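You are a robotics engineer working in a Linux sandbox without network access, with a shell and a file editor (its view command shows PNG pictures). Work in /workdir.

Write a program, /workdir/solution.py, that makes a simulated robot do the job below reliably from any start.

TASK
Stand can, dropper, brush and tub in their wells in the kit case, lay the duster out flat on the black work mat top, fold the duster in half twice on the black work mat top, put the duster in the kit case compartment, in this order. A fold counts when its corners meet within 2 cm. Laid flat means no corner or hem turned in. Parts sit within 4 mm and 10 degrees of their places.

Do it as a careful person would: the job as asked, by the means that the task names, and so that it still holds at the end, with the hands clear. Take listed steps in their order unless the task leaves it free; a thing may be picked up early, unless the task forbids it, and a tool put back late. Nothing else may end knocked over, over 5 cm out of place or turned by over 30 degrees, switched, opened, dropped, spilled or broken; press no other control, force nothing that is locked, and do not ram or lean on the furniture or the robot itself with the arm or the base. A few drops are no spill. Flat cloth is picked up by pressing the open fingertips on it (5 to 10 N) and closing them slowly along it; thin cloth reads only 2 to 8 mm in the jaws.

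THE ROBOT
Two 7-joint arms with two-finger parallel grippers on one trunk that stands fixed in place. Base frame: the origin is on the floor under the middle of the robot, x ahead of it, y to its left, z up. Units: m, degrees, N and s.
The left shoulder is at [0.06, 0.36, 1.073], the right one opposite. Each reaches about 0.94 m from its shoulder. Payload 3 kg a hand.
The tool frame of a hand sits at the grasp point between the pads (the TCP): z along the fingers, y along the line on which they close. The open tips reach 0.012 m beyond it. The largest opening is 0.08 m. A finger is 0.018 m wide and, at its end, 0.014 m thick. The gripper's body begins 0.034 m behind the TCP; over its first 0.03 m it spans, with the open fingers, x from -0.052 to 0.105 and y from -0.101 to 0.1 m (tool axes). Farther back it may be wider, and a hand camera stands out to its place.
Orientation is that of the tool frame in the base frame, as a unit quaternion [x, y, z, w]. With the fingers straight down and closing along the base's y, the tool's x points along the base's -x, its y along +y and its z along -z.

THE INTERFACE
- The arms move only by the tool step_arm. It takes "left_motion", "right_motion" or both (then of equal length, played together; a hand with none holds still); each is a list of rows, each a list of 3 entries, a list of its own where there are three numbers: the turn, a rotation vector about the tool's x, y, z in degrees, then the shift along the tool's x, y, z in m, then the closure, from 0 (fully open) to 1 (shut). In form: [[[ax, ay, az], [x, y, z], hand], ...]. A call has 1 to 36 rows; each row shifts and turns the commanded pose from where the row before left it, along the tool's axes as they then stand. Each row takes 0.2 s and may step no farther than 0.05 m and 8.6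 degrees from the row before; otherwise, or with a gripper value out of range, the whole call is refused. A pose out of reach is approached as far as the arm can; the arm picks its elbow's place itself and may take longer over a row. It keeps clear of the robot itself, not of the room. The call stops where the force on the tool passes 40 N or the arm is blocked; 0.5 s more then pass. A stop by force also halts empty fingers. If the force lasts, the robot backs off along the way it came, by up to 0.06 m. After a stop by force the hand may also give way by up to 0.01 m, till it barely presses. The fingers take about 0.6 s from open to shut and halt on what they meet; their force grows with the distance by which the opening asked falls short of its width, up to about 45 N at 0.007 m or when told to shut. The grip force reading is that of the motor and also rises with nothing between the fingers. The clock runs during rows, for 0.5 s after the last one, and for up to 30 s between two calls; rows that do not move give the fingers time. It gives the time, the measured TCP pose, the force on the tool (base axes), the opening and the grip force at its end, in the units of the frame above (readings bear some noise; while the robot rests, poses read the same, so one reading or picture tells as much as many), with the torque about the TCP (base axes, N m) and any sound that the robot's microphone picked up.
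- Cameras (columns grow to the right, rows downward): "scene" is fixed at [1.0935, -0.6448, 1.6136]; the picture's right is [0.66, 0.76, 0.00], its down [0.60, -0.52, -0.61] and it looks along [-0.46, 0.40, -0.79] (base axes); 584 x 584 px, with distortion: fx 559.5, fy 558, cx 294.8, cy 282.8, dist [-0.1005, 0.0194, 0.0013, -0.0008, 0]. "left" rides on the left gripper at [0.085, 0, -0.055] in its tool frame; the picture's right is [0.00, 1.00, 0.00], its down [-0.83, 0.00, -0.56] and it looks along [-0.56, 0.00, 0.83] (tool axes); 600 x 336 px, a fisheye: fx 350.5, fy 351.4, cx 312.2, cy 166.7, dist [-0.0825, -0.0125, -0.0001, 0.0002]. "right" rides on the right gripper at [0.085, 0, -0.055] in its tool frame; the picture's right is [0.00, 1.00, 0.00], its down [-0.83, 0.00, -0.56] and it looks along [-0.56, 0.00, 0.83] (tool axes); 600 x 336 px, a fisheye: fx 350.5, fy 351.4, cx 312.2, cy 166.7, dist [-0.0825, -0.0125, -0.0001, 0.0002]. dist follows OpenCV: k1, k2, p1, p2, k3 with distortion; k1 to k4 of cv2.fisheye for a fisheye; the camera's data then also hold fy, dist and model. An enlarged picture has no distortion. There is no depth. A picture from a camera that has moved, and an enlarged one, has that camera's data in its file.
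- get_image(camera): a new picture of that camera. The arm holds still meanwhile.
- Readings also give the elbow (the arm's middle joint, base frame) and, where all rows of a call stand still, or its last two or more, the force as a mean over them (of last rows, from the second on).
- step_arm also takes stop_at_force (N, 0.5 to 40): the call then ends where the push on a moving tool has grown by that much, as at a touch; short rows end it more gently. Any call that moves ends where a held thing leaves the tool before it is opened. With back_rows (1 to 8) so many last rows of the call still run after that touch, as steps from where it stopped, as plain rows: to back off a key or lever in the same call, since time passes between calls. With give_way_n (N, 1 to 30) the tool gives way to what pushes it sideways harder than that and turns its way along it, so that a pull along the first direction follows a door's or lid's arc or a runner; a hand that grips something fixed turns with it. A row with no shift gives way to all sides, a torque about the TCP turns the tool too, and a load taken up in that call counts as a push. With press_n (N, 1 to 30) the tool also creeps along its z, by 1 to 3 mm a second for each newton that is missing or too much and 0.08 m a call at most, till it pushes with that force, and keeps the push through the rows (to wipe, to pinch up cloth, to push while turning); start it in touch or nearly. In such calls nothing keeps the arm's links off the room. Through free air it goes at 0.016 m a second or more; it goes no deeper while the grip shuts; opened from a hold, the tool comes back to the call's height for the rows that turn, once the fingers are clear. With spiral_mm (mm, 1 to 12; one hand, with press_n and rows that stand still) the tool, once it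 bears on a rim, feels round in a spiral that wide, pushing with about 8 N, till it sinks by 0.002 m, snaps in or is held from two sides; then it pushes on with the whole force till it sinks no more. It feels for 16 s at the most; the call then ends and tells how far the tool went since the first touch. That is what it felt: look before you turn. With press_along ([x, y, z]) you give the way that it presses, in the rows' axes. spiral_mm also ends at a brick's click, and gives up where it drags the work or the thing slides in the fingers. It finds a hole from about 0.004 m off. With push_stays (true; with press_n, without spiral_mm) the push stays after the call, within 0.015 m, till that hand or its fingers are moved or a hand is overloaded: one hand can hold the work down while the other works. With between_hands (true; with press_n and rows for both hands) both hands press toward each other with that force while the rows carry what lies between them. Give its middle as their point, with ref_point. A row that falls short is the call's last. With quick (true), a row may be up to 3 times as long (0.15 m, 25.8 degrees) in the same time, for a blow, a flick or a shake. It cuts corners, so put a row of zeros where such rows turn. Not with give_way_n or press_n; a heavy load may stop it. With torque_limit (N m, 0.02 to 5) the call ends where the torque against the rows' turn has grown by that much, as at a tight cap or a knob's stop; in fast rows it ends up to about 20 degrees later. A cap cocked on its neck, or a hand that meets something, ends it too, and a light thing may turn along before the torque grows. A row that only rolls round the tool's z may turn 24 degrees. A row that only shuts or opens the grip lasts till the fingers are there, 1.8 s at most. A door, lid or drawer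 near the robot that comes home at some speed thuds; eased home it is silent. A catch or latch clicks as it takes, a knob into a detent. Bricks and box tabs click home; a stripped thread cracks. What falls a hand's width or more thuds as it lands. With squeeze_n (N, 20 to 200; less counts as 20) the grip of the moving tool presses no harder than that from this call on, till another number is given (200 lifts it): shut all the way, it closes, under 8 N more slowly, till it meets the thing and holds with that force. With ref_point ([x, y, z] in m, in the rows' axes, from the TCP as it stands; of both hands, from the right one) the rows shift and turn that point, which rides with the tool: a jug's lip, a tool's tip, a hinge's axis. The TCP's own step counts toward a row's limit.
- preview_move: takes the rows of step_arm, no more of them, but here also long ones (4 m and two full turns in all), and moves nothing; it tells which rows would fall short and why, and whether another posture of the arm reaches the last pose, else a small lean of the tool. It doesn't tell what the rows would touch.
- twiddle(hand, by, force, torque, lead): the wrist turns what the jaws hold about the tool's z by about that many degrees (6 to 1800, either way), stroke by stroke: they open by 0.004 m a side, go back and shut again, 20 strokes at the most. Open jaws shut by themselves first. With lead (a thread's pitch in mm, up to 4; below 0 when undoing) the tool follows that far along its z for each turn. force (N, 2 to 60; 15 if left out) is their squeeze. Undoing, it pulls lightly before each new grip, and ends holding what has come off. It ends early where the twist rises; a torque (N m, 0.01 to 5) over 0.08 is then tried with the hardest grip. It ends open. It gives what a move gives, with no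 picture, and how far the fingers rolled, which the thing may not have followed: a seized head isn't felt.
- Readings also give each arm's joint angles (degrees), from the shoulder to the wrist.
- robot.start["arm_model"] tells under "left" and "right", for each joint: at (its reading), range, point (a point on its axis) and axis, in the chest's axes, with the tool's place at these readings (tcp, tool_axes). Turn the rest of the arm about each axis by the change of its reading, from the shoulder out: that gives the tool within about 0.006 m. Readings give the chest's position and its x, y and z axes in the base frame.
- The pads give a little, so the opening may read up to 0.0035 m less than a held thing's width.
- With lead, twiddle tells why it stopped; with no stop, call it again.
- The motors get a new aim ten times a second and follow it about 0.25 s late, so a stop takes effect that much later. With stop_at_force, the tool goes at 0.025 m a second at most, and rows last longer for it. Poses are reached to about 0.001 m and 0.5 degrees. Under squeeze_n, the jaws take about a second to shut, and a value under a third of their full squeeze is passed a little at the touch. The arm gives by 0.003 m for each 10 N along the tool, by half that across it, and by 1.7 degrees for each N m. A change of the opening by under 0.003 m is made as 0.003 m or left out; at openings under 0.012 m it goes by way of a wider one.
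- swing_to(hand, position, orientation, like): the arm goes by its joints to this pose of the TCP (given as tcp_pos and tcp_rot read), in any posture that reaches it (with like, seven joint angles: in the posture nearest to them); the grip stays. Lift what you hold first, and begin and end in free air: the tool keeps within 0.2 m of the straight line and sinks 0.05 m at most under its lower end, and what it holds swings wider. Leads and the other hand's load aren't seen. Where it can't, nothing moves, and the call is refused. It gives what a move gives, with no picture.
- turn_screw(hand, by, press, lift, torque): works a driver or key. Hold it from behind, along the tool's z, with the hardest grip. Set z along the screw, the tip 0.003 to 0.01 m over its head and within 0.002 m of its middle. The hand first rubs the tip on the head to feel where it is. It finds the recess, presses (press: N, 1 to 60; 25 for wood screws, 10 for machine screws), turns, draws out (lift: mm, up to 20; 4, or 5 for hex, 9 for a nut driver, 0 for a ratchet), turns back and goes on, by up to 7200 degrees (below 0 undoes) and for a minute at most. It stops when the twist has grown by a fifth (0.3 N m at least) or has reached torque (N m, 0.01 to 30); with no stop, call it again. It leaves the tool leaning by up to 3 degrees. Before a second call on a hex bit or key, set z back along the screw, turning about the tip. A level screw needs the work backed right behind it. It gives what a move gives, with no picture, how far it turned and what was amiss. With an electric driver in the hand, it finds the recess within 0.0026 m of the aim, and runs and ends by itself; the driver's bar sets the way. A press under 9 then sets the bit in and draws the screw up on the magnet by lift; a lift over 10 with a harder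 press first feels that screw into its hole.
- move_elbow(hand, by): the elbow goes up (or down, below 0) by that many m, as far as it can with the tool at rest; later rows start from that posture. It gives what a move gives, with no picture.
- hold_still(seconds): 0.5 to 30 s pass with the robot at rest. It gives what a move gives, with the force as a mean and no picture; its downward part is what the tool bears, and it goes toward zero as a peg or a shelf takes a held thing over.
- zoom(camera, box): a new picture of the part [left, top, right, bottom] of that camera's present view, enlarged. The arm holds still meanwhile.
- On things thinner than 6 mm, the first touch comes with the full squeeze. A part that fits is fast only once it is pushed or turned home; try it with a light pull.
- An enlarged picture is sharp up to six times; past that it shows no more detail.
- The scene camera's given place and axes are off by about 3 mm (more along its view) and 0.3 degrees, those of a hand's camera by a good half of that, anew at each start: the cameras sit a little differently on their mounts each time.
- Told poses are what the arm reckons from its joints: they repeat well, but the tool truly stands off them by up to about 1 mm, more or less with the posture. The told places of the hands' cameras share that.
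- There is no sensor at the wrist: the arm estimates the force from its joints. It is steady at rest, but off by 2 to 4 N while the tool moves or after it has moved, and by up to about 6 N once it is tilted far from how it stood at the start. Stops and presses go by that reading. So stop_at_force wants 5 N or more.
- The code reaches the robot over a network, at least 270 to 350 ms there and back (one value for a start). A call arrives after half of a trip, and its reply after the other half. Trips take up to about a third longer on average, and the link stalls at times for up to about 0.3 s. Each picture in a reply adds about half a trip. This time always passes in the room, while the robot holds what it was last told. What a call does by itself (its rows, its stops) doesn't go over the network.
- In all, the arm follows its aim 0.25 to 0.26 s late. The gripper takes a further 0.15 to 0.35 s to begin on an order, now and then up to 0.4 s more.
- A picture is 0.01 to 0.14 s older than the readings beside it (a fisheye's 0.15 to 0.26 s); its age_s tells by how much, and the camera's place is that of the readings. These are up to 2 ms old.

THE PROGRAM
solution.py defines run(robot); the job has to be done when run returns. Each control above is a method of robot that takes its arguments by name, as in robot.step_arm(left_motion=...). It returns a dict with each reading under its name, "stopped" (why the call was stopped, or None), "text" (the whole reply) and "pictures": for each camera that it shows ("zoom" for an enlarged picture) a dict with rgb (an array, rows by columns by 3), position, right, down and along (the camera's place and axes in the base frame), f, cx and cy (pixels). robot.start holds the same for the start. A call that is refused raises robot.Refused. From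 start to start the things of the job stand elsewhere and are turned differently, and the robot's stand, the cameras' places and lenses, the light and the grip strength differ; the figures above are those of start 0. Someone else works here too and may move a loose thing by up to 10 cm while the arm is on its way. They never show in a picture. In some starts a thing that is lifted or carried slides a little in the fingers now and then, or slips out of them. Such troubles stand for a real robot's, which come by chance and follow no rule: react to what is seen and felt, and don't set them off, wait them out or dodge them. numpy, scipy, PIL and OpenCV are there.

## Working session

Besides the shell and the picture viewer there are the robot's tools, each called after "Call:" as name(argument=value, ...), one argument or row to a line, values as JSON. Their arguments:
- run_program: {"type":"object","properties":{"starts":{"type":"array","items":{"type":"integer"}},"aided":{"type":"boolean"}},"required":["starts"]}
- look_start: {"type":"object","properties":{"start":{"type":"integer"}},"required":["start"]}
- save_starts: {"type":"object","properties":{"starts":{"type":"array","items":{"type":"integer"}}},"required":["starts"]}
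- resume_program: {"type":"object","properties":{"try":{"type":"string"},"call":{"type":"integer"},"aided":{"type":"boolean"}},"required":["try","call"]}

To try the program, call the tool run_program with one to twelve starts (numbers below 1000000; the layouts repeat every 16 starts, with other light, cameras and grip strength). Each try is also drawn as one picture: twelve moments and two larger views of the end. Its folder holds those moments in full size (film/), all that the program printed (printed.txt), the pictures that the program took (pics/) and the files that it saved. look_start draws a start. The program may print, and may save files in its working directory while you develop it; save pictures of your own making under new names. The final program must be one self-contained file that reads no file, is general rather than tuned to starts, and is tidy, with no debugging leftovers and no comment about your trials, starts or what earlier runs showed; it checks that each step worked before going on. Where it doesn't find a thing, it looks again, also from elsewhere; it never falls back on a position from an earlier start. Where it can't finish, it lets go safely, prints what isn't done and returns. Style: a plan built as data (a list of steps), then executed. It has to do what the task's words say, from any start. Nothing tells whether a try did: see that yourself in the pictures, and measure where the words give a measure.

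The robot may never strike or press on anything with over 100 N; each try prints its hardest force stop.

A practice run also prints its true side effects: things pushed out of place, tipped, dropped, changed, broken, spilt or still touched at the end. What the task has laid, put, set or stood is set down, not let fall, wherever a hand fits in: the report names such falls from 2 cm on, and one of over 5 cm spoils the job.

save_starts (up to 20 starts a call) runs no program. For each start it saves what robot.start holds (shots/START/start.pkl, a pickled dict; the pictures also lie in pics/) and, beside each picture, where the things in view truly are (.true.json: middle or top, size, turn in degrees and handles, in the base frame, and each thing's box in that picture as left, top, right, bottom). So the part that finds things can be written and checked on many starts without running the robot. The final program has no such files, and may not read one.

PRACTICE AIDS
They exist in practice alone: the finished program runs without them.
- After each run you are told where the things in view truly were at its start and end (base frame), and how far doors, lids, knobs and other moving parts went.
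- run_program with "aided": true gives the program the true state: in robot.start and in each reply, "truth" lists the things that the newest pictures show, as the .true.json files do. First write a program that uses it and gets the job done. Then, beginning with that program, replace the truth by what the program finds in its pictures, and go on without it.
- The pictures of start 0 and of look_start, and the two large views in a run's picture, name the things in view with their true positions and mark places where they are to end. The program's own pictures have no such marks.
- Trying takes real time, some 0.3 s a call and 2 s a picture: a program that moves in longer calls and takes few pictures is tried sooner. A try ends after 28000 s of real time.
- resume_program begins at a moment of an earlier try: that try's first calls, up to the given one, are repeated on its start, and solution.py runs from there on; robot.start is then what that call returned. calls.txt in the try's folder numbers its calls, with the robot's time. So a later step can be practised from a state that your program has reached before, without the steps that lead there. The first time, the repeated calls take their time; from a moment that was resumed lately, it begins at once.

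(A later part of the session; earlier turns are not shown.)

```bash
cd /workdir; cat src/00_head.py src/10_view.py src/20_find.py
```

```text
"""Pack the cleaning kit: stand four parts in their wells, spread the duster, fold it twice and stow it."""
from dataclasses import dataclass, replace

import cv2
import numpy as np
from scipy import ndimage
from scipy.optimize import least_squares
from scipy.spatial import cKDTree
from scipy.spatial.transform import Rotation

UP = np.array([0.0, 0.0, 1.0])

# ---------------------------------------------------------------- what the things are like (m)

TABLE_Z = 0.740
MAT_Z = 0.742
MAT_SIDE = 0.34
BENCH = ((0.45, -0.85), (1.15, 0.45))       # the stretch of table within the arms' range

# The case's frame: origin in the middle of the row of wells, x away from the compartment.
CASE_FLOOR_Z, CASE_BLOCK_Z, CASE_RIM_Z = 0.744, 0.7695, 0.774
CASE_OUTLINE = ((-0.217, -0.103), (0.039, 0.103))
CASE_BLOCK = ((-0.035, -0.099), (0.035, 0.099))
CASE_COMPARTMENT = ((-0.212, -0.099), (-0.036, 0.099))


@dataclass(frozen=True)
class Part:
    """A round part. Heights count from its foot."""
    name: str
    rings: tuple        # (height, radius) at each corner of its outline and each change of colour
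    bands: tuple        # (from, to, colour)
    grip_height: float
    grip_width: float
    well_y: float
    well_radius: float

    @property
    def height(self):
        return self.rings[-1][0]

    @property
    def radius(self):
        return max(r for _, r in self.rings)

    def radius_at(self, height):
        return np.interp(height, *zip(*self.rings))


CAN = Part(
    "can", rings=((.002, .0179), (.0243, .0178), (.0588, .0178), (.0833, .0182), (.106, .0183), (.108, .0171)),
    bands=((.005, .021, "red"), (.027, .056, "label"), (.062, .104, "red")),
    grip_height=0.094, grip_width=0.037, well_y=0.0715, well_radius=0.0194)
DROPPER = Part(
    "dropper", rings=((.002, .0101), (.0129, .0100), (.031, .0101), (.043, .0102), (.046, .0102), (.0505, .0069),
                      (.0593, .007), (.0626, .0029), (.074, .0015)),
    bands=((.004, .011, "leaf"), (.015, .029, "label"), (.033, .041, "leaf"), (.045, .048, "label"),
           (.053, .061, "leaf")),
    grip_height=0.050, grip_width=0.020, well_y=0.0265, well_radius=0.0114)
BRUSH = Part(
    "brush", rings=((0, .014), (.031, .0139), (.048, .0116), (.057, .0118), (.083, .0145), (.090, .010)),
    bands=((.004, .044, "wood"), (.061, .088, "black")),
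    grip_height=0.079, grip_width=0.028, well_y=-0.0145, well_radius=0.0149)
TUB = Part(
    "tub", rings=((0, .0227), (.018, .0226), (.0458, .0227), (.065, .0235), (.0766, .0236)),
    bands=((.003, .015, "blue"), (.021, .043, "label"), (.049, .062, "blue"), (.067, .075, "label")),
    grip_height=0.066, grip_width=0.047, well_y=-0.0685, well_radius=0.0244)
PARTS = (CAN, DROPPER, BRUSH, TUB)


# ---------------------------------------------------------------- pictures

class View:
    """A picture with its camera. `mount` corrects the camera's seat: a turn, then a shift, in its own axes."""

    def __init__(self, picture, mount=None):
        self.picture = picture
        self.rgb = picture["rgb"].astype(np.float32)
        self.focal = np.array([picture["f"], picture.get("fy", picture["f"])], float)
        self.middle = np.array([picture["cx"], picture["cy"]], float)
        self.dist = picture.get("dist")
        self.fisheye = picture.get("model") == "fisheye"
        self.seat(mount)

    def seat(self, mount):
        told = np.array([self.picture[k] for k in ("right", "down", "along")], float).T
        self.axes, self.origin = told, np.array(self.picture["position"], float)
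        if mount is not None:
            self.axes = told @ Rotation.from_rotvec(mount[:3]).as_matrix()
            self.origin = self.origin + told @ mount[3:]

    def project(self, points):
        """Pixels of points (..., 3); far outside the picture for what the lens cannot see."""
        local = (np.asarray(points, float) - self.origin) @ self.axes
        flat = local[..., :2] / np.maximum(local[..., 2:], 1e-6)
        r2 = (flat ** 2).sum(-1, keepdims=True)
        k = self.dist
        if k is not None and self.fisheye:
            r = np.sqrt(r2) + 1e-12
            t = np.arctan(r)
            flat = flat * t * np.polyval([k[3], k[2], k[1], k[0], 1], t * t) / r
        elif k is not None:
            tangential = np.array([k[3], k[2]])
            flat = flat * (np.polyval([k[4], k[1], k[0], 1], r2) + 2 * (flat @ tangential)[..., None]) + r2 * tangential
        return np.where(r2 < (6.0 if self.fisheye else 2.0), self.middle + self.focal * flat, -1e4)

    def shows(self, points, border=1):
        pixels = self.project(points)
        return ((pixels >= border) & (pixels <= np.array(self.rgb.shape[1::-1]) - 1 - border)).all(-1)

    def sample(self, points, image=None):
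        """The picture (or a map of its size) at points; zero outside."""
        image = self.rgb if image is None else image
        pixels = self.project(points).astype(np.float32)
        listed = pixels.reshape(-1, 2)
        padded = np.resize(listed, (-(-len(listed) // 512), 512, 2))
        values = cv2.remap(image, padded, None, cv2.INTER_LINEAR)
        return values.reshape(-1, *image.shape[2:])[:len(listed)].reshape(pixels.shape[:-1] + image.shape[2:])


def grid(low, high, step, z):
    """Points of a level plane; the first index runs along x, the second along y."""
    x, y = np.meshgrid(*(np.arange(a, b, step) for a, b in zip(low, high)), indexing="ij")
    return np.stack([x, y, np.full_like(x, z)], -1)


def heading(degrees):
    return np.array([np.cos(np.radians(degrees)), np.sin(np.radians(degrees)), 0.0])


def unit(v):
    return v / max(np.linalg.norm(v), 1e-12)


def ramp(x, low, high):
    return np.clip((x - low) / (high - low), 0.0, 1.0)


# Each colour is a box in (log red/green, log blue/green, log brightness).
COLOURS = {
    "red": ((0.42, 9), (-0.45, 9), (0, 9)),
    "blue": ((-9, -0.22), (0.16, 9), (0, 9)),
    "leaf": ((-9, -0.36), (-9, -0.15), (0, 9)),
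    "wood": ((0.03, 0.38), (-0.62, -0.20), (3.5, 9)),
    "black": ((-0.12, 0.22), (-0.22, 0.04), (0, 4.1)),
    "label": ((-0.16, 0.14), (-0.18, 0.16), (4.1, 9)),
    "table": ((-0.34, -0.10), (-0.27, -0.02), (4.2, 9)),
    "mat": ((-0.15, 0.07), (-0.03, 0.20), (3.5, 4.65)),
    "yellow": ((0.0, 0.46), (-9, -0.30), (3.0, 9)),
}


def colour_map(view, colour):
    """How well each pixel fits a colour, from 0 to 1."""
    logs = np.log(cv2.GaussianBlur(view.rgb, (0, 0), 0.7) + 8)
    features = (logs[..., 0] - logs[..., 1], logs[..., 2] - logs[..., 1], logs.mean(-1))
    fit = np.ones(logs.shape[:2], np.float32)
    for value, (low, high), soft in zip(features, COLOURS[colour], (0.05, 0.05, 0.15)):
        fit *= ramp(value, low - soft, low + soft) * (1 - ramp(value, high - soft, high + soft))
    return fit


# ---------------------------------------------------------------- the case and the mat

@dataclass
class Frame:
    """A level frame on the table."""
    origin: np.ndarray
    yaw: float

    def to_base(self, x, y, z):
        x, y = np.asarray(x)[..., None], np.asarray(y)[..., None]
        return np.r_[self.origin, z] + x * heading(self.yaw) + y * heading(self.yaw + 90)

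    def from_base(self, points):
        offset = np.asarray(points)[..., :2] - self.origin
        return np.stack([offset @ heading(self.yaw)[:2], offset @ heading(self.yaw + 90)[:2]], -1)


def within(xy, box, margin=0.0):
    return ((xy >= np.add(box[0], margin)) & (xy <= np.subtract(box[1], margin))).all(-1)


def match_pattern(view, image, z, pattern, radius, yaws, step):
    """The frame at which a level pattern (values and mask over its own x, y) fits an image best, and the fit."""
    plane = grid(np.subtract(BENCH[0], 0.1), np.add(BENCH[1], 0.1), step, z)
    flat = view.sample(plane, image)
    cells = grid((-radius, -radius), (radius + step / 2, radius + step / 2), step, z)
    middle = len(cells) // 2
    best = (None, -1.0)
    for yaw in yaws:
        values, mask = pattern(Frame(np.zeros(2), yaw).from_base(cells))
        mask = (mask / mask.sum()).astype(np.float32)
        values = values - (values * mask).sum()
        values = (values / np.sqrt((values ** 2 * mask).sum()) * mask).astype(np.float32)
        product, mean, square = (cv2.matchTemplate(a, b, cv2.TM_CCORR)
                                 for a, b in ((flat, values), (flat, mask), (flat ** 2, mask)))
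        fit = product / np.sqrt(np.maximum(square - mean ** 2, 0) + 0.003)
        i, j = np.unravel_index(fit.argmax(), fit.shape)
        if fit[i, j] > best[1]:
            best = (Frame(plane[i + middle, j + middle, :2], float(yaw)), float(fit[i, j]))
    return best


def find_case(view):
    """The case, roughly, by its pale block with the four dark wells."""
    def pattern(xy):
        values = within(xy, CASE_BLOCK).astype(float)
        for part in PARTS:
            values[np.hypot(xy[..., 0], xy[..., 1] - part.well_y) < part.well_radius] = 0
        return values, within(xy, ((-0.075, -0.103), CASE_OUTLINE[1]))

    brightness = np.log(view.rgb.mean(-1) + 8)
    case, fit = match_pattern(view, brightness, CASE_BLOCK_Z, pattern, 0.132, range(-180, 180, 6), 0.003)
    return case if fit > 0.45 else None


def follow_case(view, case):
    """The case, roughly, by its outline on the green table, whatever it holds."""
    def pattern(xy):
        xy = xy + middle
        return within(xy, CASE_OUTLINE).astype(float), within(xy, CASE_OUTLINE, -0.025) & ~within(xy, CASE_OUTLINE, 0.03)

    middle = np.mean(CASE_OUTLINE, 0)
    found, fit = match_pattern(view, -colour_map(view, "table"), CASE_RIM_Z, pattern, 0.201,
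                               case.yaw + np.arange(-30, 31, 2), 0.003)
    return replace(found, origin=found.to_base(*-middle, 0)[:2]) if fit > 0.6 else None


def find_mat(view):
    """The mat, roughly: a dark square on the green table."""
    def pattern(xy):
        size = np.abs(xy).max(-1)
        return (size < MAT_SIDE / 2).astype(float), (size < MAT_SIDE / 2 + 0.02) & (size > MAT_SIDE / 2 - 0.04)

    darkness = colour_map(view, "mat") - colour_map(view, "table")
    mat, fit = match_pattern(view, darkness, MAT_Z, pattern, 0.272, range(-45, 45, 3), 0.004)
    return mat if fit > 0.5 else None


def edge_offsets(view, points, normals, span, rising=False):
    """How far along each normal the clearest edge lies, and its strength (zero where none is seen)."""
    offsets = np.linspace(-span, span, 61)
    lines = points[:, None] + normals[:, None] * offsets[:, None]
    slope = ndimage.gaussian_filter1d(np.sqrt(view.sample(lines)), 0.0004 / (span / 30), axis=1, order=1,
                                      mode="nearest") / (span / 30) * 0.001
    strength = slope.sum(-1) / np.sqrt(3) if rising else np.linalg.norm(slope, axis=-1)
    peak = (strength * (1 - 0.5 * (offsets / span) ** 2)).argmax(1)
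    seen = view.shows(lines).all(1) & (peak > 1) & (peak < len(offsets) - 2)
    return offsets[peak], np.where(seen, strength[np.arange(len(points)), peak], 0.0)


def fit_wells(views, case, wells=PARTS, mount=None):
    """Fit the case to the wells' rims; without a known mount, fit the camera's seat as well."""
    around = np.array([heading(a) for a in range(0, 360, 6)])
    start = np.r_[case.origin, np.radians(case.yaw), CASE_BLOCK_Z, np.zeros(6) if mount is None else mount]
    spread = np.r_[0.1, 0.1, 0.5 if mount is None else 0.1, 0.002, np.repeat([0.003, 0.002], 3) * (1 if mount is None else 1e-3)]

    def centres(x):
        for view in views:
            view.seat(x[4:])
        return Frame(x[:2], np.degrees(x[2])).to_base(np.zeros(len(wells)), [p.well_y for p in wells], x[3])

    def misfit(scaled):
        x = start + scaled * spread
        middles, errors = centres(x), [np.tile(scaled, 150)]
        for view, k, local in rays:
            ray = local @ view.axes.T
            hits = view.origin + ray * (x[3] - view.origin[2]) / ray[:, 2:]
            errors.append((np.linalg.norm(hits - middles[k], axis=1) - wells[k].well_radius) / 0.0005)
        return np.concatenate(errors)

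    scaled = np.zeros(len(start))
    for span in (0.007, 0.004, 0.002):
        middles, rays = centres(start + scaled * spread), []
        for view in views:
            for k, part in enumerate(wells):
                rim = middles[k] + around * part.well_radius
                offset, strength = edge_offsets(view, rim, around, span, rising=True)
                rays.append((view, k, ((rim + around * offset[:, None] - view.origin) @ view.axes)[strength > 0.3]))
        scaled = least_squares(misfit, scaled, loss="soft_l1" if span > 0.005 else "cauchy").x
    x = start + scaled * spread
    on_rim = (np.abs(misfit(scaled)[150 * len(start):]) < 1).sum() / (len(around) * len(views) * len(wells))
    return Frame(x[:2], np.degrees(x[2])), x[4:], on_rim


# ---------------------------------------------------------------- the parts

def stands(axis):
    return axis[2] > 0.9


def part_maps(view, part):
    return {colour: colour_map(view, colour) for colour in {band[2] for band in part.bands}}


def part_scores(view, maps, part, feet, axis):
    """How well the part's colours fit the picture with its foot at each of `feet`, from 0 to 1."""
    sight = view.origin - feet - axis * part.height / 2
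    sight /= np.linalg.norm(sight, axis=1, keepdims=True)
    steep = sight @ axis
    facing = sight - steep[:, None] * axis
    facing /= np.linalg.norm(facing, axis=1, keepdims=True) + 1e-9
    side = np.cross(axis, facing)

    def points(heights, radii, angles):
        h, r, a = (v.reshape(-1, 1) for v in np.broadcast_arrays(heights, radii, np.radians(angles)))
        return feet[:, None] + h * axis + r * (np.cos(a) * facing[:, None] + np.sin(a) * side[:, None])

    top = part.rings[-1][1]
    patches = [(part.bands[-1][2], points(part.height, 0.7 * top, np.arange(0, 360, 60)),
                points(part.height, top + 0.005, [120, 180, 240]), np.pi * top ** 2 * np.maximum(steep, 0))]
    for low, high, colour in part.bands:
        heights = np.linspace(low, high, 3)[:, None]
        radii = part.radius_at(heights)
        patches.append((colour, points(heights, radii, [-55, -20, 20, 55]), points(heights, radii + 0.005, [-90, 90]),
                        2 * radii.mean() * (high - low) * np.sqrt(1 - steep ** 2)))
    logs, total = 0.0, 1e-9
    for colour, skin, beside, area in patches:
        fit = view.sample(skin, maps[colour]).mean(1)
        if colour == "label":
            fit = ramp(fit, -0.1, 0.7)
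        fit = fit * (1 - (0.3 if colour == "label" else 0.9) * view.sample(beside, maps[colour]).mean(1))
        logs = logs + np.sqrt(area) * np.log(fit + 0.03)
        total = total + np.sqrt(area)
    return np.exp(logs / total)


def find_part(view, part, ground, lying=False):
    """The foot and axis of the part where it stands, or lies, on one of the ground's points; None if unseen."""
    maps = part_maps(view, part)
    marks = [((low + high) / 2, cv2.dilate(maps[colour], np.ones((5, 5), np.uint8)))
             for low, high, colour in part.bands if colour != "label"]
    if lying:
        ground = ground + part.radius * UP
        ground = ground[view.sample(ground, marks[0][1]) > 0.2]
    best = (0.5, None)
    for axis in [heading(a) for a in range(0, 360, 8)] if lying else [UP]:
        feet = ground - axis * marks[0][0] * lying
        for height, nearby in marks:
            if len(feet):
                facing = view.origin - feet
                facing -= np.outer(facing @ axis, axis)
                facing /= np.linalg.norm(facing, axis=1, keepdims=True) + 1e-9
                feet = feet[view.sample(feet + axis * height + facing * part.radius_at(height), nearby) > 0.2]
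        if len(feet):
            feet = feet[::len(feet) // (1000 if lying else 8000) + 1]
            scores = part_scores(view, maps, part, feet, axis)
            close = (scores >= 0.93 * scores.max()) & (np.linalg.norm(feet - feet[scores.argmax()], axis=1) < 0.01)
            best = max(best, (scores.max(), (feet[close].mean(0), axis)), key=lambda found: found[0])
    return best[1]


def part_outline(view, part, foot, axis, heights):
    """Points of the part's visible rings and sides between two heights, with the directions across them."""
    facing = view.origin - foot
    facing = unit(facing - facing @ axis * axis)
    side = np.cross(axis, facing)
    points, tangents = [], []
    for height, radius in part.rings:
        top_seen = height == part.height and (view.origin - foot) @ axis > height
        for a in np.radians(np.arange(-174, 180, 12) if top_seen else np.arange(-66, 67, 12)):
            points.append(foot + height * axis + radius * (np.cos(a) * facing + np.sin(a) * side))
            tangents.append(np.cos(a) * side - np.sin(a) * facing)
    distance = (view.origin - foot) @ facing
    for height in np.arange(0.003, part.height - 0.003, 0.002):
        radius = part.radius_at(height)
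        lean = radius / distance
        for sign in (-1, 1):
            points.append(foot + height * axis + radius * (lean * facing + sign * np.sqrt(1 - lean ** 2) * side))
            tangents.append(axis)
    points = np.array(points)
    normals = np.cross(tangents, points - view.origin)
    kept = np.abs((points - foot) @ axis - np.mean(heights)) <= np.ptp(heights) / 2 + 1e-6
    return points[kept], (normals / np.linalg.norm(normals, axis=1, keepdims=True))[kept]


def fit_part(view, part, foot, axis, shift, lean, heights=(0, 1), spans=(0.004, 0.002, 0.001)):
    """Refine a part's foot and axis by its edges. `shift` and `lean` tell how far they may be off."""
    first_foot, first_axis = foot, axis
    stiffness = 1 / np.r_[shift, [lean] * 3]
    for span in spans:
        points, normals = part_outline(view, part, foot, axis, heights)
        offset, strength = edge_offsets(view, points, normals, span)
        pivot = foot + axis * part.grip_height
        moved = np.r_[pivot - first_foot - first_axis * part.grip_height, np.cross(first_axis, axis)]
        rows = np.c_[normals, np.cross(points - pivot, normals)]
        change = np.zeros(6)
        for scale in span * np.array([1, 0.5, 0.25, 0.2, 0.2]):
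            weight = ramp(strength, 0.2, 1.2) / (1 + ((rows @ change - offset) / scale) ** 2) / 0.001 ** 2
            change = np.linalg.solve(rows.T * weight @ rows + np.diag(stiffness ** 2),
                                     rows.T * weight @ offset - stiffness ** 2 * moved)
        axis = Rotation.from_rotvec(change[3:]).apply(axis)
        foot = pivot + change[:3] - axis * part.grip_height
    on_edge = (np.abs(rows @ change - offset) < 0.0005) & (strength > 0.3)
    return foot, axis, on_edge.sum() / max(view.shows(points).sum(), 30)


def find_fallen_part(view, part, ground):
    """As `find_part` for a part that may stand or lie: its edges tell which."""
    fits = []
    for lying in (False, True):
        spot = find_part(view, part, ground, lying)
        if spot:
            for shift, lean in ((0.01, 0.01 + 0.15 * lying), (0.003, 0.1)):
                *spot, quality = fit_part(view, part, *spot, (shift, shift, 0.0005), lean)
            fits.append((quality, tuple(spot)))
    quality, spot = max(fits, key=lambda fit: fit[0], default=(0, None))
    return spot if quality > 0.55 else None


def fills_well(view, part, well):
    """Whether the part's colours show above its well."""
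    above = replace(part, bands=tuple(band for band in part.bands if band[0] > CASE_BLOCK_Z - CASE_FLOOR_Z))
    feet = grid(well[:2] - 0.006, well[:2] + 0.007, 0.002, well[2]).reshape(-1, 3)
    return part_scores(view, part_maps(view, above), above, feet, UP).max() > 0.5


def sits_at(view, part, well):
    """Whether the part's edges show it upright and all the way down in its well."""
    foot, axis, quality = fit_part(view, part, well, UP, (0.002, 0.002, 0.004), 0.05, (0.029, 1))
    off = foot + axis * part.height / 2 - well - UP * part.height / 2
    return quality > 0.45 and np.linalg.norm(off[:2]) < 0.006 and off[2] < 0.008 and axis[2] > np.cos(np.radians(8))
```

```bash
cd /workdir; cat src/30_arms.py
```

```text
# ---------------------------------------------------------------- the arms

class Trouble(Exception):
    """A step did not go as planned."""


DOWN = Rotation.from_quat([0, 1, 0, 0])
FULL_OPENING = 0.08
SHOULDERS = {"left": np.array([0.06, 0.36, 1.073]), "right": np.array([0.06, -0.36, 1.073])}
LENS = np.array([0.085, 0.0, -0.055])       # a hand camera's place in the tool frame


@dataclass(frozen=True, eq=False)
class Pose:
    """A hand's pose. At yaw 0 the jaws close along y; `lean` tilts the fingers toward +x and +y (degrees)."""
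    at: np.ndarray
    yaw: float
    lean: tuple = (0.0, 0.0)
    opening: float = 0.0

    @property
    def turn(self):
        tilt = Rotation.from_rotvec(np.cross([*self.lean[:2], 0.0], UP), degrees=True)
        return tilt * Rotation.from_euler("z", self.yaw, degrees=True) * DOWN

    @property
    def pointing(self):
        return self.turn.apply(UP)

    def turned_to(self, turn):
        """This pose with another orientation, its yaw counted on from the present one."""
        pointing = turn.apply(UP)
        lean = unit(pointing[:2]) * np.degrees(np.arccos(np.clip(-pointing[2], -1, 1)))
        extra = (turn.inv() * replace(self, lean=lean).turn).as_rotvec(degrees=True)[2]
        return replace(self, yaw=self.yaw + extra, lean=lean)

    def tipped(self, old, new):
        """This pose turned the shortest way that takes one direction to another."""
        return self.turned_to(Rotation.align_vectors([new], [old])[0] * self.turn)

    def shifted(self, by):
        return replace(self, at=self.at + np.asarray(by, float))

    def raised_to(self, z):
        return replace(self, at=np.r_[self.at[:2], z])

    def opened(self, opening):
        return replace(self, opening=opening)

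    def toward(self, other, share):
        def mix(a, b):
            return np.add(a, share * np.subtract(b, a))
        return Pose(mix(self.at, other.at), mix(self.yaw, other.yaw), mix(self.lean[:2], other.lean[:2]),
                    mix(self.opening, other.opening))

    def degrees_to(self, other):
        return np.linalg.norm([other.yaw - self.yaw, *np.subtract(other.lean[:2], self.lean[:2])])


def looking_at(target, distance, yaw, lean=(0.0, 0.0), opening=FULL_OPENING):
    """The pose whose camera has a target at that distance, in the part of its picture free of the fingers."""
    pose = Pose(np.asarray(target, float), yaw, lean, opening)
    sight = np.array([-np.sin(np.radians(28)), 0.0, np.cos(np.radians(28))])
    return pose.shifted(-pose.turn.apply(LENS + distance * sight))


def reach_left(hand, pose):
    """How much farther the arm could stretch at a pose."""
    pointing = pose.pointing
    to_shoulder = SHOULDERS[hand] - (pose.at - 0.207 * pointing)
    along = to_shoulder @ pointing
    return 0.708 - np.hypot(along, np.linalg.norm(to_shoulder - along * pointing) - 0.088)


class Arms:
    """Moves the hands through poses and keeps their last readings."""

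    def __init__(self, robot):
        self.robot = robot
        self.pose = {hand: Pose(np.zeros(3), 0.0, opening=robot.start[hand + "_width"]) for hand in SHOULDERS}
        self.read(robot.start)

    def read(self, reply):
        self.reply = reply
        for hand, pose in self.pose.items():
            pose = pose.turned_to(Rotation.from_quat(reply[hand + "_tcp_rot"]))
            self.pose[hand] = replace(pose, at=np.array(reply[hand + "_tcp_pos"], float))

    def width(self, hand):
        return self.reply[hand + "_width"]

    def rows(self, hand, poses):
        rows = []
        for a, b in zip([self.pose[hand], *poses], poses):
            back = a.turn.inv()
            rows.append([(back * b.turn).as_rotvec(degrees=True).tolist(), back.apply(b.at - a.at).tolist(),
                         float(np.clip(1 - b.opening / FULL_OPENING, 0, 1))])
        return rows

    def between(self, ways, step, degrees):
        """Fill in poses so that no row is longer than `step` or turns more than `degrees`."""
        filled = {hand: [self.pose[hand]] for hand in ways}
        for goals in zip(*ways.values()):
            legs = [(poses[-1], goal) for poses, goal in zip(filled.values(), goals)]
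            count = int(max(max(np.linalg.norm(b.at - a.at) / step, a.degrees_to(b) / degrees) for a, b in legs)) + 1
            for poses, (a, b) in zip(filled.values(), legs):
                poses += [a.toward(b, (k + 1) / count) for k in range(count)]
        return {hand: poses[1:] for hand, poses in filled.items()}

    def play(self, ways, step=0.04, **options):
        """Lead each hand through its list of poses; tells why the motion was stopped, if it was."""
        filled = self.between(ways, step, 7.5)
        for first in range(0, len(next(iter(filled.values()))), 36):
            batch = {hand: poses[first:first + 36] for hand, poses in filled.items()}
            reply = self.robot.step_arm(**{hand + "_motion": self.rows(hand, poses) for hand, poses in batch.items()},
                                        **options)
            self.pose.update({hand: poses[-1] for hand, poses in batch.items()})
            self.read(reply)
            if reply["stopped"]:
                return reply["stopped"]
            for hand, poses in batch.items():
                if "press_n" not in options and np.linalg.norm(self.pose[hand].at - poses[-1].at) > 0.008:
                    return f"the {hand} arm fell short"
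        return None

    def move(self, ways, step=0.04, **options):
        """As `play`, where nothing should stop the hands."""
        stopped = self.play(ways, step, **options)
        if stopped:
            raise Trouble(stopped)

    def can_follow(self, hand, poses):
        rows = self.rows(hand, self.between({hand: poses}, 1.0, 45)[hand])
        return not any("fall short" in key for key in self.robot.preview_move(**{hand + "_motion": rows}))


class Eyes:
    """Takes pictures, with each camera's seat as far as it is known."""

    def __init__(self, robot, arms):
        self.robot, self.arms = robot, arms
        self.first = robot.start["pictures"]
        self.first_pose = dict(arms.pose)
        self.mount = {camera: None for camera in self.first}

    def look(self, camera):
        return View(self.robot.get_image(camera=camera)["pictures"][camera], self.mount[camera])

    def lens(self, camera):
        """The camera as it stands now, without a new picture."""
        picture = dict(self.first[camera])
        if camera in SHOULDERS:
            then, now = self.first_pose[camera], self.arms.pose[camera]
            turn = now.turn * then.turn.inv()
            picture.update({axis: turn.apply(picture[axis]) for axis in ("right", "down", "along")},
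                           position=now.at + turn.apply(picture["position"] - then.at))
        return View(picture)

    def zoom(self, camera, target, radius):
        """An enlarged picture of what lies within a radius of a target."""
        lens = self.lens(camera)
        size = np.array(lens.rgb.shape[1::-1])
        half = min(lens.focal[0] * radius / np.linalg.norm(target - lens.origin), size.min() / 2)
        middle = np.clip(lens.project(target), half, size - half)
        box = [int(v) for v in (*(middle - half), *(middle + half))]
        return View(self.robot.zoom(camera=camera, box=box)["pictures"]["zoom"], self.mount[camera])


# ---------------------------------------------------------------- keeping clear

def hand_boxes(opening):
    """The hand as boxes (low corner, high corner) in the tool frame."""
    boxes = [((-.022, -.102, -.060), (.022, .102, -.034)), ((-.032, -.102, -.126), (.032, .102, -.060)),
             ((-.052, -.022, -.110), (0.0, .022, -.050)), ((.073, -.016, -.090), (.114, .016, -.046)),
             ((.030, -.012, -.110), (.090, .012, -.070)), ((-.050, -.050, -.250), (.050, .050, -.110))]
    for back, front, thickness in ((-.005, .012, .016), (-.020, -.005, .021), (-.034, -.020, .026)):
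        inner, outer = opening / 2, opening / 2 + thickness
        boxes += [((-.0105, inner, back), (.0105, outer, front)), ((-.0105, -outer, back), (.0105, -inner, front))]
    return np.array(boxes)


def clearance(pose, points):
    """The gap between the hand and the nearest of the points, or the table."""
    boxes, turn = hand_boxes(pose.opening), pose.turn.as_matrix()
    middles, halves = boxes.mean(1), (boxes[:, 1] - boxes[:, 0]) / 2
    gap = pose.at[2] + (middles @ turn[2] - halves @ np.abs(turn[2])).min() - MAT_Z
    local = (points[np.linalg.norm(points - pose.at, axis=1) < 0.2] - pose.at) @ turn
    outside = np.abs(local[:, None] - middles) - halves
    return (np.linalg.norm(np.maximum(outside, 0), axis=-1) + np.minimum(outside.max(-1), 0)).min(initial=gap)


def part_skin(part, foot, axis=UP):
    """Points all over a part."""
    across = unit(np.cross(axis, [0.3, 0.5, 0.8]))
    spokes = Rotation.from_rotvec(np.outer(np.arange(0, 360, 30), axis), degrees=True).apply(across)
    heights = np.linspace(0, part.height, 11)[:, None, None]
    return np.r_[(foot + heights * axis + part.radius_at(heights) * spokes).reshape(-1, 3), [foot + part.height * axis]]


def case_skin(case):
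    """Points all over the rim of the case and its block of wells."""
    cells = grid(CASE_OUTLINE[0], np.add(CASE_OUTLINE[1], 0.003), 0.00645, 0).reshape(-1, 3)[:, :2]
    rim, block = cells[~within(cells, CASE_OUTLINE, 0.005)], cells[within(cells, CASE_BLOCK)][::2]
    return np.r_[case.to_base(*rim.T, CASE_RIM_Z), case.to_base(*block.T, CASE_BLOCK_Z)]
```

```bash
cd /workdir; cat src/40_parts.py
```

```text
# ---------------------------------------------------------------- the bench

TRAVEL_Z = 0.93         # an empty hand passes over everything on the bench at this height
PARKED = {"left": Pose(np.array([0.45, 0.48, 1.05]), -45.0, opening=FULL_OPENING),
          "right": Pose(np.array([0.50, -0.45, 1.02]), 0.0, opening=FULL_OPENING)}


class Bench:
    """The robot at its bench, and where the case and the mat are."""

    def __init__(self, robot):
        self.arms = Arms(robot)
        self.eyes = Eyes(robot, self.arms)
        self.case = self.mat = None

    def way_to(self, hand, pose):
        """The way of an empty hand to a pose, over everything."""
        return [end.raised_to(TRAVEL_Z) for end in (self.arms.pose[hand], pose) if end.at[2] < TRAVEL_Z] + [pose]

    def travel(self, hand, pose):
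        self.arms.move({hand: self.way_to(hand, pose)}, step=0.048)

    def overviews(self):
        """Pictures of the whole bench, from one place after another."""
        yield View(self.eyes.first["scene"])
        for hand in SHOULDERS:
            self.travel(hand, PARKED[hand].shifted([-0.15, 0, 0]))
        yield self.eyes.look("scene")
        for y in (-0.5, -0.15):
            self.travel("right", looking_at([0.75, y, TABLE_Z], 0.5, 0))
            yield self.eyes.look("right")

    def get_bearings(self):
        """Find the mat and the case, and seat the right hand's camera by the wells."""
        self.case = self.mat = None
        for view in self.overviews():
            self.case, self.mat = self.case or find_case(view), self.mat or find_mat(view)
            if self.case and self.mat:
                break
        else:
            raise Trouble("the mat or the case is not to be seen")
        self.travel("left", PARKED["left"])
        views = []
        for yaw, tilt, distance in ((90, 20, 0.28), (0, 0, 0.30), (0, 15, 0.22), (-90, 20, 0.26)):
            middle = self.case.to_base(0, 0, CASE_BLOCK_Z)
            self.travel("right", looking_at(middle, distance, yaw, (tilt, 0)))
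            views.append(self.eyes.zoom("right", middle, 0.11 if views else 0.13))
            if len(views) == 1:
                self.case = find_case(views[0]) or self.case
        self.case, mount, on_rim = fit_wells(views, self.case)
        if on_rim < 0.6:
            raise Trouble("the wells are not where they seemed to be")
        self.eyes.mount["right"] = mount

    def look_at_case(self):
        """Find the case anew from above; returns the picture."""
        for distance, radius in ((0.45, 0.2), (0.6, 0.3)):
            middle = self.case.to_base(*np.mean(CASE_OUTLINE, 0), CASE_RIM_Z)
            self.travel("right", looking_at(middle, distance, 0))
            view = self.eyes.zoom("right", middle, radius)
            case = follow_case(view, self.case)
            if case:
                self.case = case
                return view
        raise Trouble("the case is not to be seen")

    def ground(self, around, reach):
        """Points of whatever a thing may rest on near a place."""
        points = grid(np.subtract(around[:2], reach), np.add(around[:2], reach), 0.0015, TABLE_Z).reshape(-1, 3)
        points[np.abs(self.mat.from_base(points)).max(1) < MAT_SIDE / 2, 2] = MAT_Z
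        for box, z in ((CASE_OUTLINE, CASE_FLOOR_Z), (CASE_BLOCK, CASE_BLOCK_Z)):
            points[within(self.case.from_base(points), box), 2] = z
        return points


# ---------------------------------------------------------------- standing the parts in their wells

LOOK_Z = 0.862          # no point of a hand is lower than this while it looks at a part
WELL_DEPTH = CASE_BLOCK_Z - CASE_FLOOR_Z
LOOKOUTS = ((-0.05, 0.16, -90, 12), (-0.05, 0.16, 90, 12), (-0.05, 0.0, 0, 10), (-0.05, 0.42, 0, 10),
            (0.15, 0.1, 0, 25), (-0.05, -0.2, 0, 10))       # x and y in the case's frame, the hand's yaw and tilt
TAPS = [radius * heading(a) for radius, step in ((0, 360), (0.0015, 60), (0.003, 40)) for a in range(0, 360, step)]


def grip_point(part, foot, axis):
    """Where the jaws take a part: by its top, but with the fingertips clear of the table."""
    point = foot + axis * part.grip_height
    return np.r_[point[:2], max(point[2], MAT_Z + 0.017)]


def grips(part, foot, axis, tilt, opening):
    """The poses that hold a part, the fingers tilted that much against its axis."""
    toward = np.degrees(np.arctan2(axis[1], axis[0]))
    for azimuth in range(-100, 131, 10) if stands(axis) else [a for a in (toward, toward + 360) if -150 < a < 215]:
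        pose = Pose(grip_point(part, foot, axis), azimuth, tilt * heading(azimuth)[:2], opening)
        yield pose if stands(axis) else pose.tipped(UP, axis)


def backed_off(pose):
    """The pose drawn back along the fingers till the whole hand is above the tallest part."""
    lowest = clearance(pose, np.zeros((0, 3))) + MAT_Z
    return pose.shifted(pose.pointing * max(LOOK_Z - lowest, 0.045) / pose.pointing[2])


def rate_grip(pose, obstacles):
    """How good a grip pose is: room around the hand on its way in counts most."""
    if pose.pointing[2] > -0.5 or min(reach_left("right", end) for end in (pose, backed_off(pose))) < 0:
        return -1.0
    room = min(clearance(pose.toward(backed_off(pose), share), obstacles) for share in (0, 0.3, 0.6))
    return min(room, 0.012) + 0.1 * min(reach_left("right", pose), 0.02) - 0.00001 * abs(pose.yaw - 15)


class Parts:
    """Finds the parts and stands them in their wells with the right hand."""

    def __init__(self, bench):
        self.bench, self.arms, self.eyes = bench, bench.arms, bench.eyes
        self.spots = {}         # foot and axis of each part
        self.seated = []
        self.unsure = set()     # parts that may have fallen over
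        self.hold = None        # foot and axis, in the tool frame, of the part in the hand

    def well(self, part):
        return self.bench.case.to_base(0, part.well_y, CASE_FLOOR_Z)

    def loose(self):
        return [part for part in PARTS if part not in self.seated]

    def obstacles(self, but):
        spots = {**self.spots, **{part: (self.well(part), UP) for part in self.seated}}
        return np.concatenate([case_skin(self.bench.case)]
                              + [part_skin(part, *spot) for part, spot in spots.items() if part is not but])

    def note(self, view, parts, around, reach):
        """Note those of the parts that a picture shows near a place, and return them."""
        ground, found = self.bench.ground(around, reach), []
        for part in parts:
            known = self.spots.get(part)
            spot = (find_fallen_part if known is None and part in self.unsure else find_part)(view, part, ground)
            if spot:
                found.append(part)
                if known is None or np.linalg.norm(spot[0] - known[0]) > 0.008:
                    self.spots[part] = spot
        return found

    def survey(self, wanted):
        """Look from several sides till all loose parts are found, and farther off till the wanted one is."""
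        self.spots = {}
        for k, (x, y, yaw, tilt) in enumerate(LOOKOUTS):
            middle = self.bench.case.to_base(x, y, TABLE_Z + 0.03)
            self.bench.travel("right", looking_at(middle, 0.42, yaw, tilt * heading(yaw)[:2]))
            for side in (-0.11, 0.11):
                missing = [part for part in self.loose() if part not in self.spots]
                if not missing or k > 2 and wanted not in missing:
                    return
                self.note(self.eyes.zoom("right", middle + side * heading(yaw + 90), 0.19), missing, middle, 0.35)
            if len(self.spots) == len(self.loose()):
                return
        if wanted not in self.spots:
            self.unsure.add(wanted)
            raise Trouble(f"the {wanted.name} is not to be seen")

    def goals(self, part):
        """Where to take a part: to its well; else to the mat, standing or at least lying more handily."""
        rest = self.bench.mat.to_base(-0.02, -0.04, MAT_Z)
        return [(self.well(part), UP), (rest, UP), (rest + part.radius * UP, heading(130))]

    def plan_grip(self, part):
        """The pose that takes a part, the one that puts it down with that grip, and its foot and axis there; or None."""
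        obstacles = self.obstacles(part)
        for goal in self.goals(part):
            options = []
            for tilt in (0, 10, 20, 25, 30, 38) if stands(goal[1]) else (90, 75):
                picks, places = (sorted(((rate_grip(pose, obstacles), pose) for pose in
                                         grips(part, *spot, tilt, part.grip_width + slack)), key=lambda rated: -rated[0])[:3]
                                 for spot, slack in ((self.spots[part], 0.018), (goal, 0.008)))
                options += [(min(a, b) + 0.2 * (a + b) - 0.00004 * tilt, pick, place)
                            for a, pick in picks for b, place in places if a > 0.001 and b > 0.002]
            for _, pick, place in sorted(options, key=lambda option: -option[0])[:12]:
                way = [*self.bench.way_to("right", backed_off(pick)), pick, pick.shifted(0.07 * UP),
                       place.shifted(0.07 * UP), place, backed_off(place)]
                if self.arms.can_follow("right", way):
                    return pick, place, goal
        return None

    def roll_clear(self, part):
        """Roll a lying part, under the shut fingertips, toward the side where it has more room."""
        obstacles = self.obstacles(part)
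        foot, axis = self.spots.pop(part)
        middle, across = foot + axis * part.height * 0.35, unit(np.cross(UP, axis))
        side = max((across, -across), key=lambda way: cKDTree(obstacles).query(middle + 0.035 * way)[0])

        def rating(pose):
            return min(rate_grip(pose.shifted(way * side), obstacles) for way in (0, 0.036))

        pose = max((Pose(middle + (part.radius + 0.012) * UP - 0.008 * side, yaw) for yaw in range(-130, 200, 10)), key=rating)
        if rating(pose) < 0.003:
            raise Trouble(f"there is no room to roll the {part.name}")
        self.bench.travel("right", backed_off(pose))
        self.arms.move({"right": [pose.shifted(0.008 * UP)]}, step=0.005, stop_at_force=7)
        self.arms.play({"right": [pose.shifted(-0.004 * UP)]}, step=0.002, stop_at_force=5)
        self.arms.play({"right": [self.arms.pose["right"].shifted(0.036 * side)]}, step=0.003, press_n=5)

    def look_at_lying(self, part):
        """Measure a part that seems to lie from close by, and from another side."""
        foot, axis = self.spots.pop(part)
        middle = foot + axis * part.height / 2
        self.bench.travel("right", looking_at(middle, 0.3, 0 if abs(axis[0]) < 0.7 else 70))
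        self.note(self.eyes.zoom("right", middle, 0.1), [part], middle, 0.1)

    def look_from_grip(self, part, pick):
        """Measure a standing part from before its grip; returns the grip, or None if things are not as planned."""
        self.bench.travel("right", backed_off(pick))
        before = dict(self.spots)
        if part in self.note(self.eyes.look("right"), list(before), pick.at, 0.16):
            foot, axis = self.spots[part]
            view = self.eyes.zoom("right", foot + axis * part.height / 2, 0.65 * part.height)
            for shift, lean in ((0.01, 0.01), (0.003, 0.05)):
                foot, axis, quality = fit_part(view, part, foot, axis, (shift, shift, 0.0005), lean)
            if quality > 0.5:
                self.spots[part] = (foot, axis)
                pick = replace(pick, at=grip_point(part, foot, axis))
                undisturbed = all(self.spots[other] is spot for other, spot in before.items() if other is not part)
                roomy = undisturbed or rate_grip(pick, self.obstacles(part)) > 0.004
                return pick if roomy and np.linalg.norm(foot - before[part][0]) < 0.012 else None
            self.unsure.add(part)
        del self.spots[part]
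        return None

    def line_up(self, part):
        """Find a part and bring the hand before it; returns what `plan_grip` does."""
        for _ in range(5):
            if part not in self.spots:
                self.survey(part)
            if not stands(self.spots[part][1]):
                self.look_at_lying(part)
            if part not in self.spots:
                continue
            plan = self.plan_grip(part)
            if stands(self.spots[part][1]):
                if plan is None:
                    del self.spots[part]
                    raise Trouble(f"there is no room to take the {part.name}")
                pick = self.look_from_grip(part, plan[0])
                if pick:
                    return pick, *plan[1:]
            elif plan:
                self.bench.travel("right", backed_off(plan[0]))
                return plan
            else:
                self.roll_clear(part)
        raise Trouble(f"the {part.name} cannot be made out")

    def held(self, pose, hold):
        """Foot and axis, in the base frame, of a part that a hand at a pose holds."""
        return pose.at + pose.turn.apply(hold[0]), pose.turn.apply(hold[1])

    def measure_held(self, part, hold):
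        """The foot and axis of the held part in the tool frame, starting from an earlier measure; None if unseen."""
        pose = self.arms.pose["right"]
        foot, axis = self.held(pose, hold)
        view = self.eyes.zoom("right", foot + axis * part.grip_height * 0.45, 0.6 * part.grip_height + 0.015)
        fits = [fit_part(view, part, foot - axis * sunk, axis, (0.004, 0.004, 0.006), 0.1, (0, part.grip_height - 0.012))
                for sunk in (0, 0.005, 0.01, -0.005)]
        foot, axis, quality = max(fits, key=lambda fit: fit[2])
        return pose.turn.inv().apply([foot - pose.at, axis]) if quality > 0.5 else None

    def take(self, part, pick):
        """Grip a part. Returns by how much the camera misjudges its foot and axis in the jaws."""
        arms = self.arms
        foot, axis = self.spots.pop(part)
        self.unsure.add(part)
        arms.move({"right": [pick.toward(backed_off(pick), 0.75)]}, step=0.02)
        arms.move({"right": [pick]}, step=0.005, stop_at_force=7)
        arms.move({"right": [pick.opened(0)]})
        if abs(arms.width("right") - part.grip_width) > 0.007:
            raise Trouble(f"the {part.name} is not in the jaws")
        pose = arms.pose["right"]
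        self.hold = pose.turn.inv().apply([foot - pose.at, axis])
        self.hold[0, 1] = -self.hold[1, 1] * part.grip_height       # the jaws centre it
        seen = self.measure_held(part, self.hold)
        return np.zeros((2, 3)) if seen is None else seen - self.hold

    def carry(self, part, goal):
        """Carry the part in the hand to a pose, no higher than needed: straight, or round the wells."""
        start, obstacles = self.arms.pose["right"], self.obstacles(part)
        nearest, aside = cKDTree(obstacles), -0.07 * heading(self.bench.case.yaw)

        def clear(way):
            poses = [a.toward(b, share) for a, b in zip(way, way[1:]) for share in np.linspace(0, 1, 13)]
            skin = np.concatenate([part_skin(part, *self.held(pose, self.hold)) for pose in poses])
            return skin[:, 2].min() > MAT_Z + 0.012 and nearest.query(skin)[0].min() > 0.014 and all(
                clearance(pose, obstacles) > 0.012 for pose in poses)

        ways = ([pose.raised_to(z) for pose in (start, *via, goal)]
                for z in np.arange(max(start.at[2], goal.at[2]), 1.0, 0.01)
                for via in ([], [goal.shifted(aside)], [start.shifted(aside), goal.shifted(aside)]))
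        way = next(filter(clear, ways), [start.raised_to(1.0), goal.raised_to(1.0)])
        self.arms.move({"right": [*way, goal]}, step=0.03)

    def seat(self, foot, axis):
        """The pose, turned as little as may be, that brings the held part to a foot and an axis."""
        pose = self.arms.pose["right"]
        pose = pose.tipped(pose.turn.apply(self.hold[1]), axis)
        return replace(pose, at=foot - pose.turn.apply(self.hold[0]))

    def refit_case(self, view):
        """Follow a small shift of the case by the rims of its empty wells; tells whether they were found."""
        known = self.bench.case
        for shift, enough in [(np.zeros(3), 0.3)] + [(0.009 * heading(a), 0.55) for a in range(0, 360, 60)]:
            case, _, on_rim = fit_wells([view], replace(known, origin=known.origin + shift[:2]), self.loose(),
                                        self.eyes.mount["right"])
            if on_rim > enough and abs(case.yaw - known.yaw) < 4:
                self.bench.case = case
                return True
        return False

    def tap_into_well(self, seat):
        """Let the held part down to its seat; where it meets the rim, try again a little to the side."""
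        arms = self.arms
        arms.move({"right": [seat.shifted((WELL_DEPTH + 0.02) * UP)]}, step=0.02)
        for offset in TAPS:
            aim, now = seat.shifted(offset), arms.pose["right"]
            over = aim.shifted((WELL_DEPTH + 0.006) * UP)
            arms.move({"right": [now.raised_to(max(over.at[2], now.at[2])), over]}, step=0.02)
            if not arms.play({"right": [aim.shifted((WELL_DEPTH - 0.009) * UP)]}, step=0.002, stop_at_force=7):
                arms.play({"right": [aim.shifted(-0.006 * UP)]}, step=0.003, stop_at_force=7)
            if arms.pose["right"].at[2] < seat.at[2] + 0.009:
                return True
        arms.move({"right": [seat.shifted((WELL_DEPTH + 0.035) * UP)]})
        return False

    def lower_into_well(self, part, misjudged):
        """Line the held part up with its well by sight, and let it down till it stands on the well's floor."""
        seen = self.measure_held(part, self.hold + misjudged)
        if seen is not None and (np.linalg.norm(seen - misjudged - self.hold, axis=1) > (0.003, 0.04)).any():
            self.hold = seen - misjudged        # it has slid in the jaws
        view = self.eyes.look("right")
        in_sight = view.shows([self.well(other) + WELL_DEPTH * UP for other in self.loose() if other is not part] or
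                              [self.well(part) + WELL_DEPTH * UP], border=25).mean()
        if not self.refit_case(view) and in_sight > 0.6:
            raise Trouble("the wells are not where they were")
        if not self.tap_into_well(self.seat(self.well(part), UP)):
            raise Trouble(f"the {part.name} does not go into its well")

    def set_down(self, part, place, goal):
        """Carry the held part to the mat and lower it there."""
        self.carry(part, place.shifted(0.02 * UP))
        self.arms.play({"right": [self.seat(*goal).shifted(rise * UP) for rise in (0.015, -0.008)]},
                       step=0.002, stop_at_force=6)
        self.let_go()
        self.spots[part] = goal

    def let_go(self):
        self.hold = None
        opened = self.arms.pose["right"].opened(self.arms.width("right") + 0.01)
        self.arms.move({"right": [opened]})
        self.arms.play({"right": [backed_off(opened)]}, step=0.015)

    def check_wells(self):
        """Look at the row of wells and note which parts sit in theirs."""
        middle = self.bench.case.to_base(0, 0, CASE_BLOCK_Z + 0.03)
        self.bench.travel("right", looking_at(middle, 0.27, self.bench.case.yaw, (15, 0)))
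        view = self.eyes.zoom("right", middle, 0.12)
        empty = [part for part in PARTS if not fills_well(view, part, self.well(part))]
        self.seated = [part for part in PARTS if part not in empty]
        if empty:
            self.refit_case(view)
        self.seated = [part for part in self.seated if sits_at(view, part, self.well(part))]

    def stand(self, part):
        """Take a part and stand it in its well, by way of the mat where no grip suits both ends."""
        for _ in range(4):
            pick, place, goal = self.line_up(part)
            misjudged = self.take(part, pick)
            if np.allclose(goal[0], self.well(part)):
                self.carry(part, place.opened(0).shifted(0.06 * UP))
                self.lower_into_well(part, misjudged)
                self.let_go()
                self.check_wells()
                return
            self.set_down(part, place.opened(0), goal)

    def recover(self, part):
        """After a mishap: set down what the hand still holds, and find the case again."""
        self.arms.read(self.arms.robot.hold_still(seconds=1.0))
        pose = self.arms.pose["right"]
        if self.hold is not None and self.arms.width("right") > 0.005:
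            axis, rest = self.held(pose, self.hold)[1], self.goals(part)[1][0]
            goal = (rest, UP) if axis[2] > 0.5 else (rest + part.radius * UP, unit(axis * [1, 1, 0]))
            self.set_down(part, self.seat(*goal), goal)
        else:
            self.let_go()
        self.bench.look_at_case()
        self.check_wells()
```

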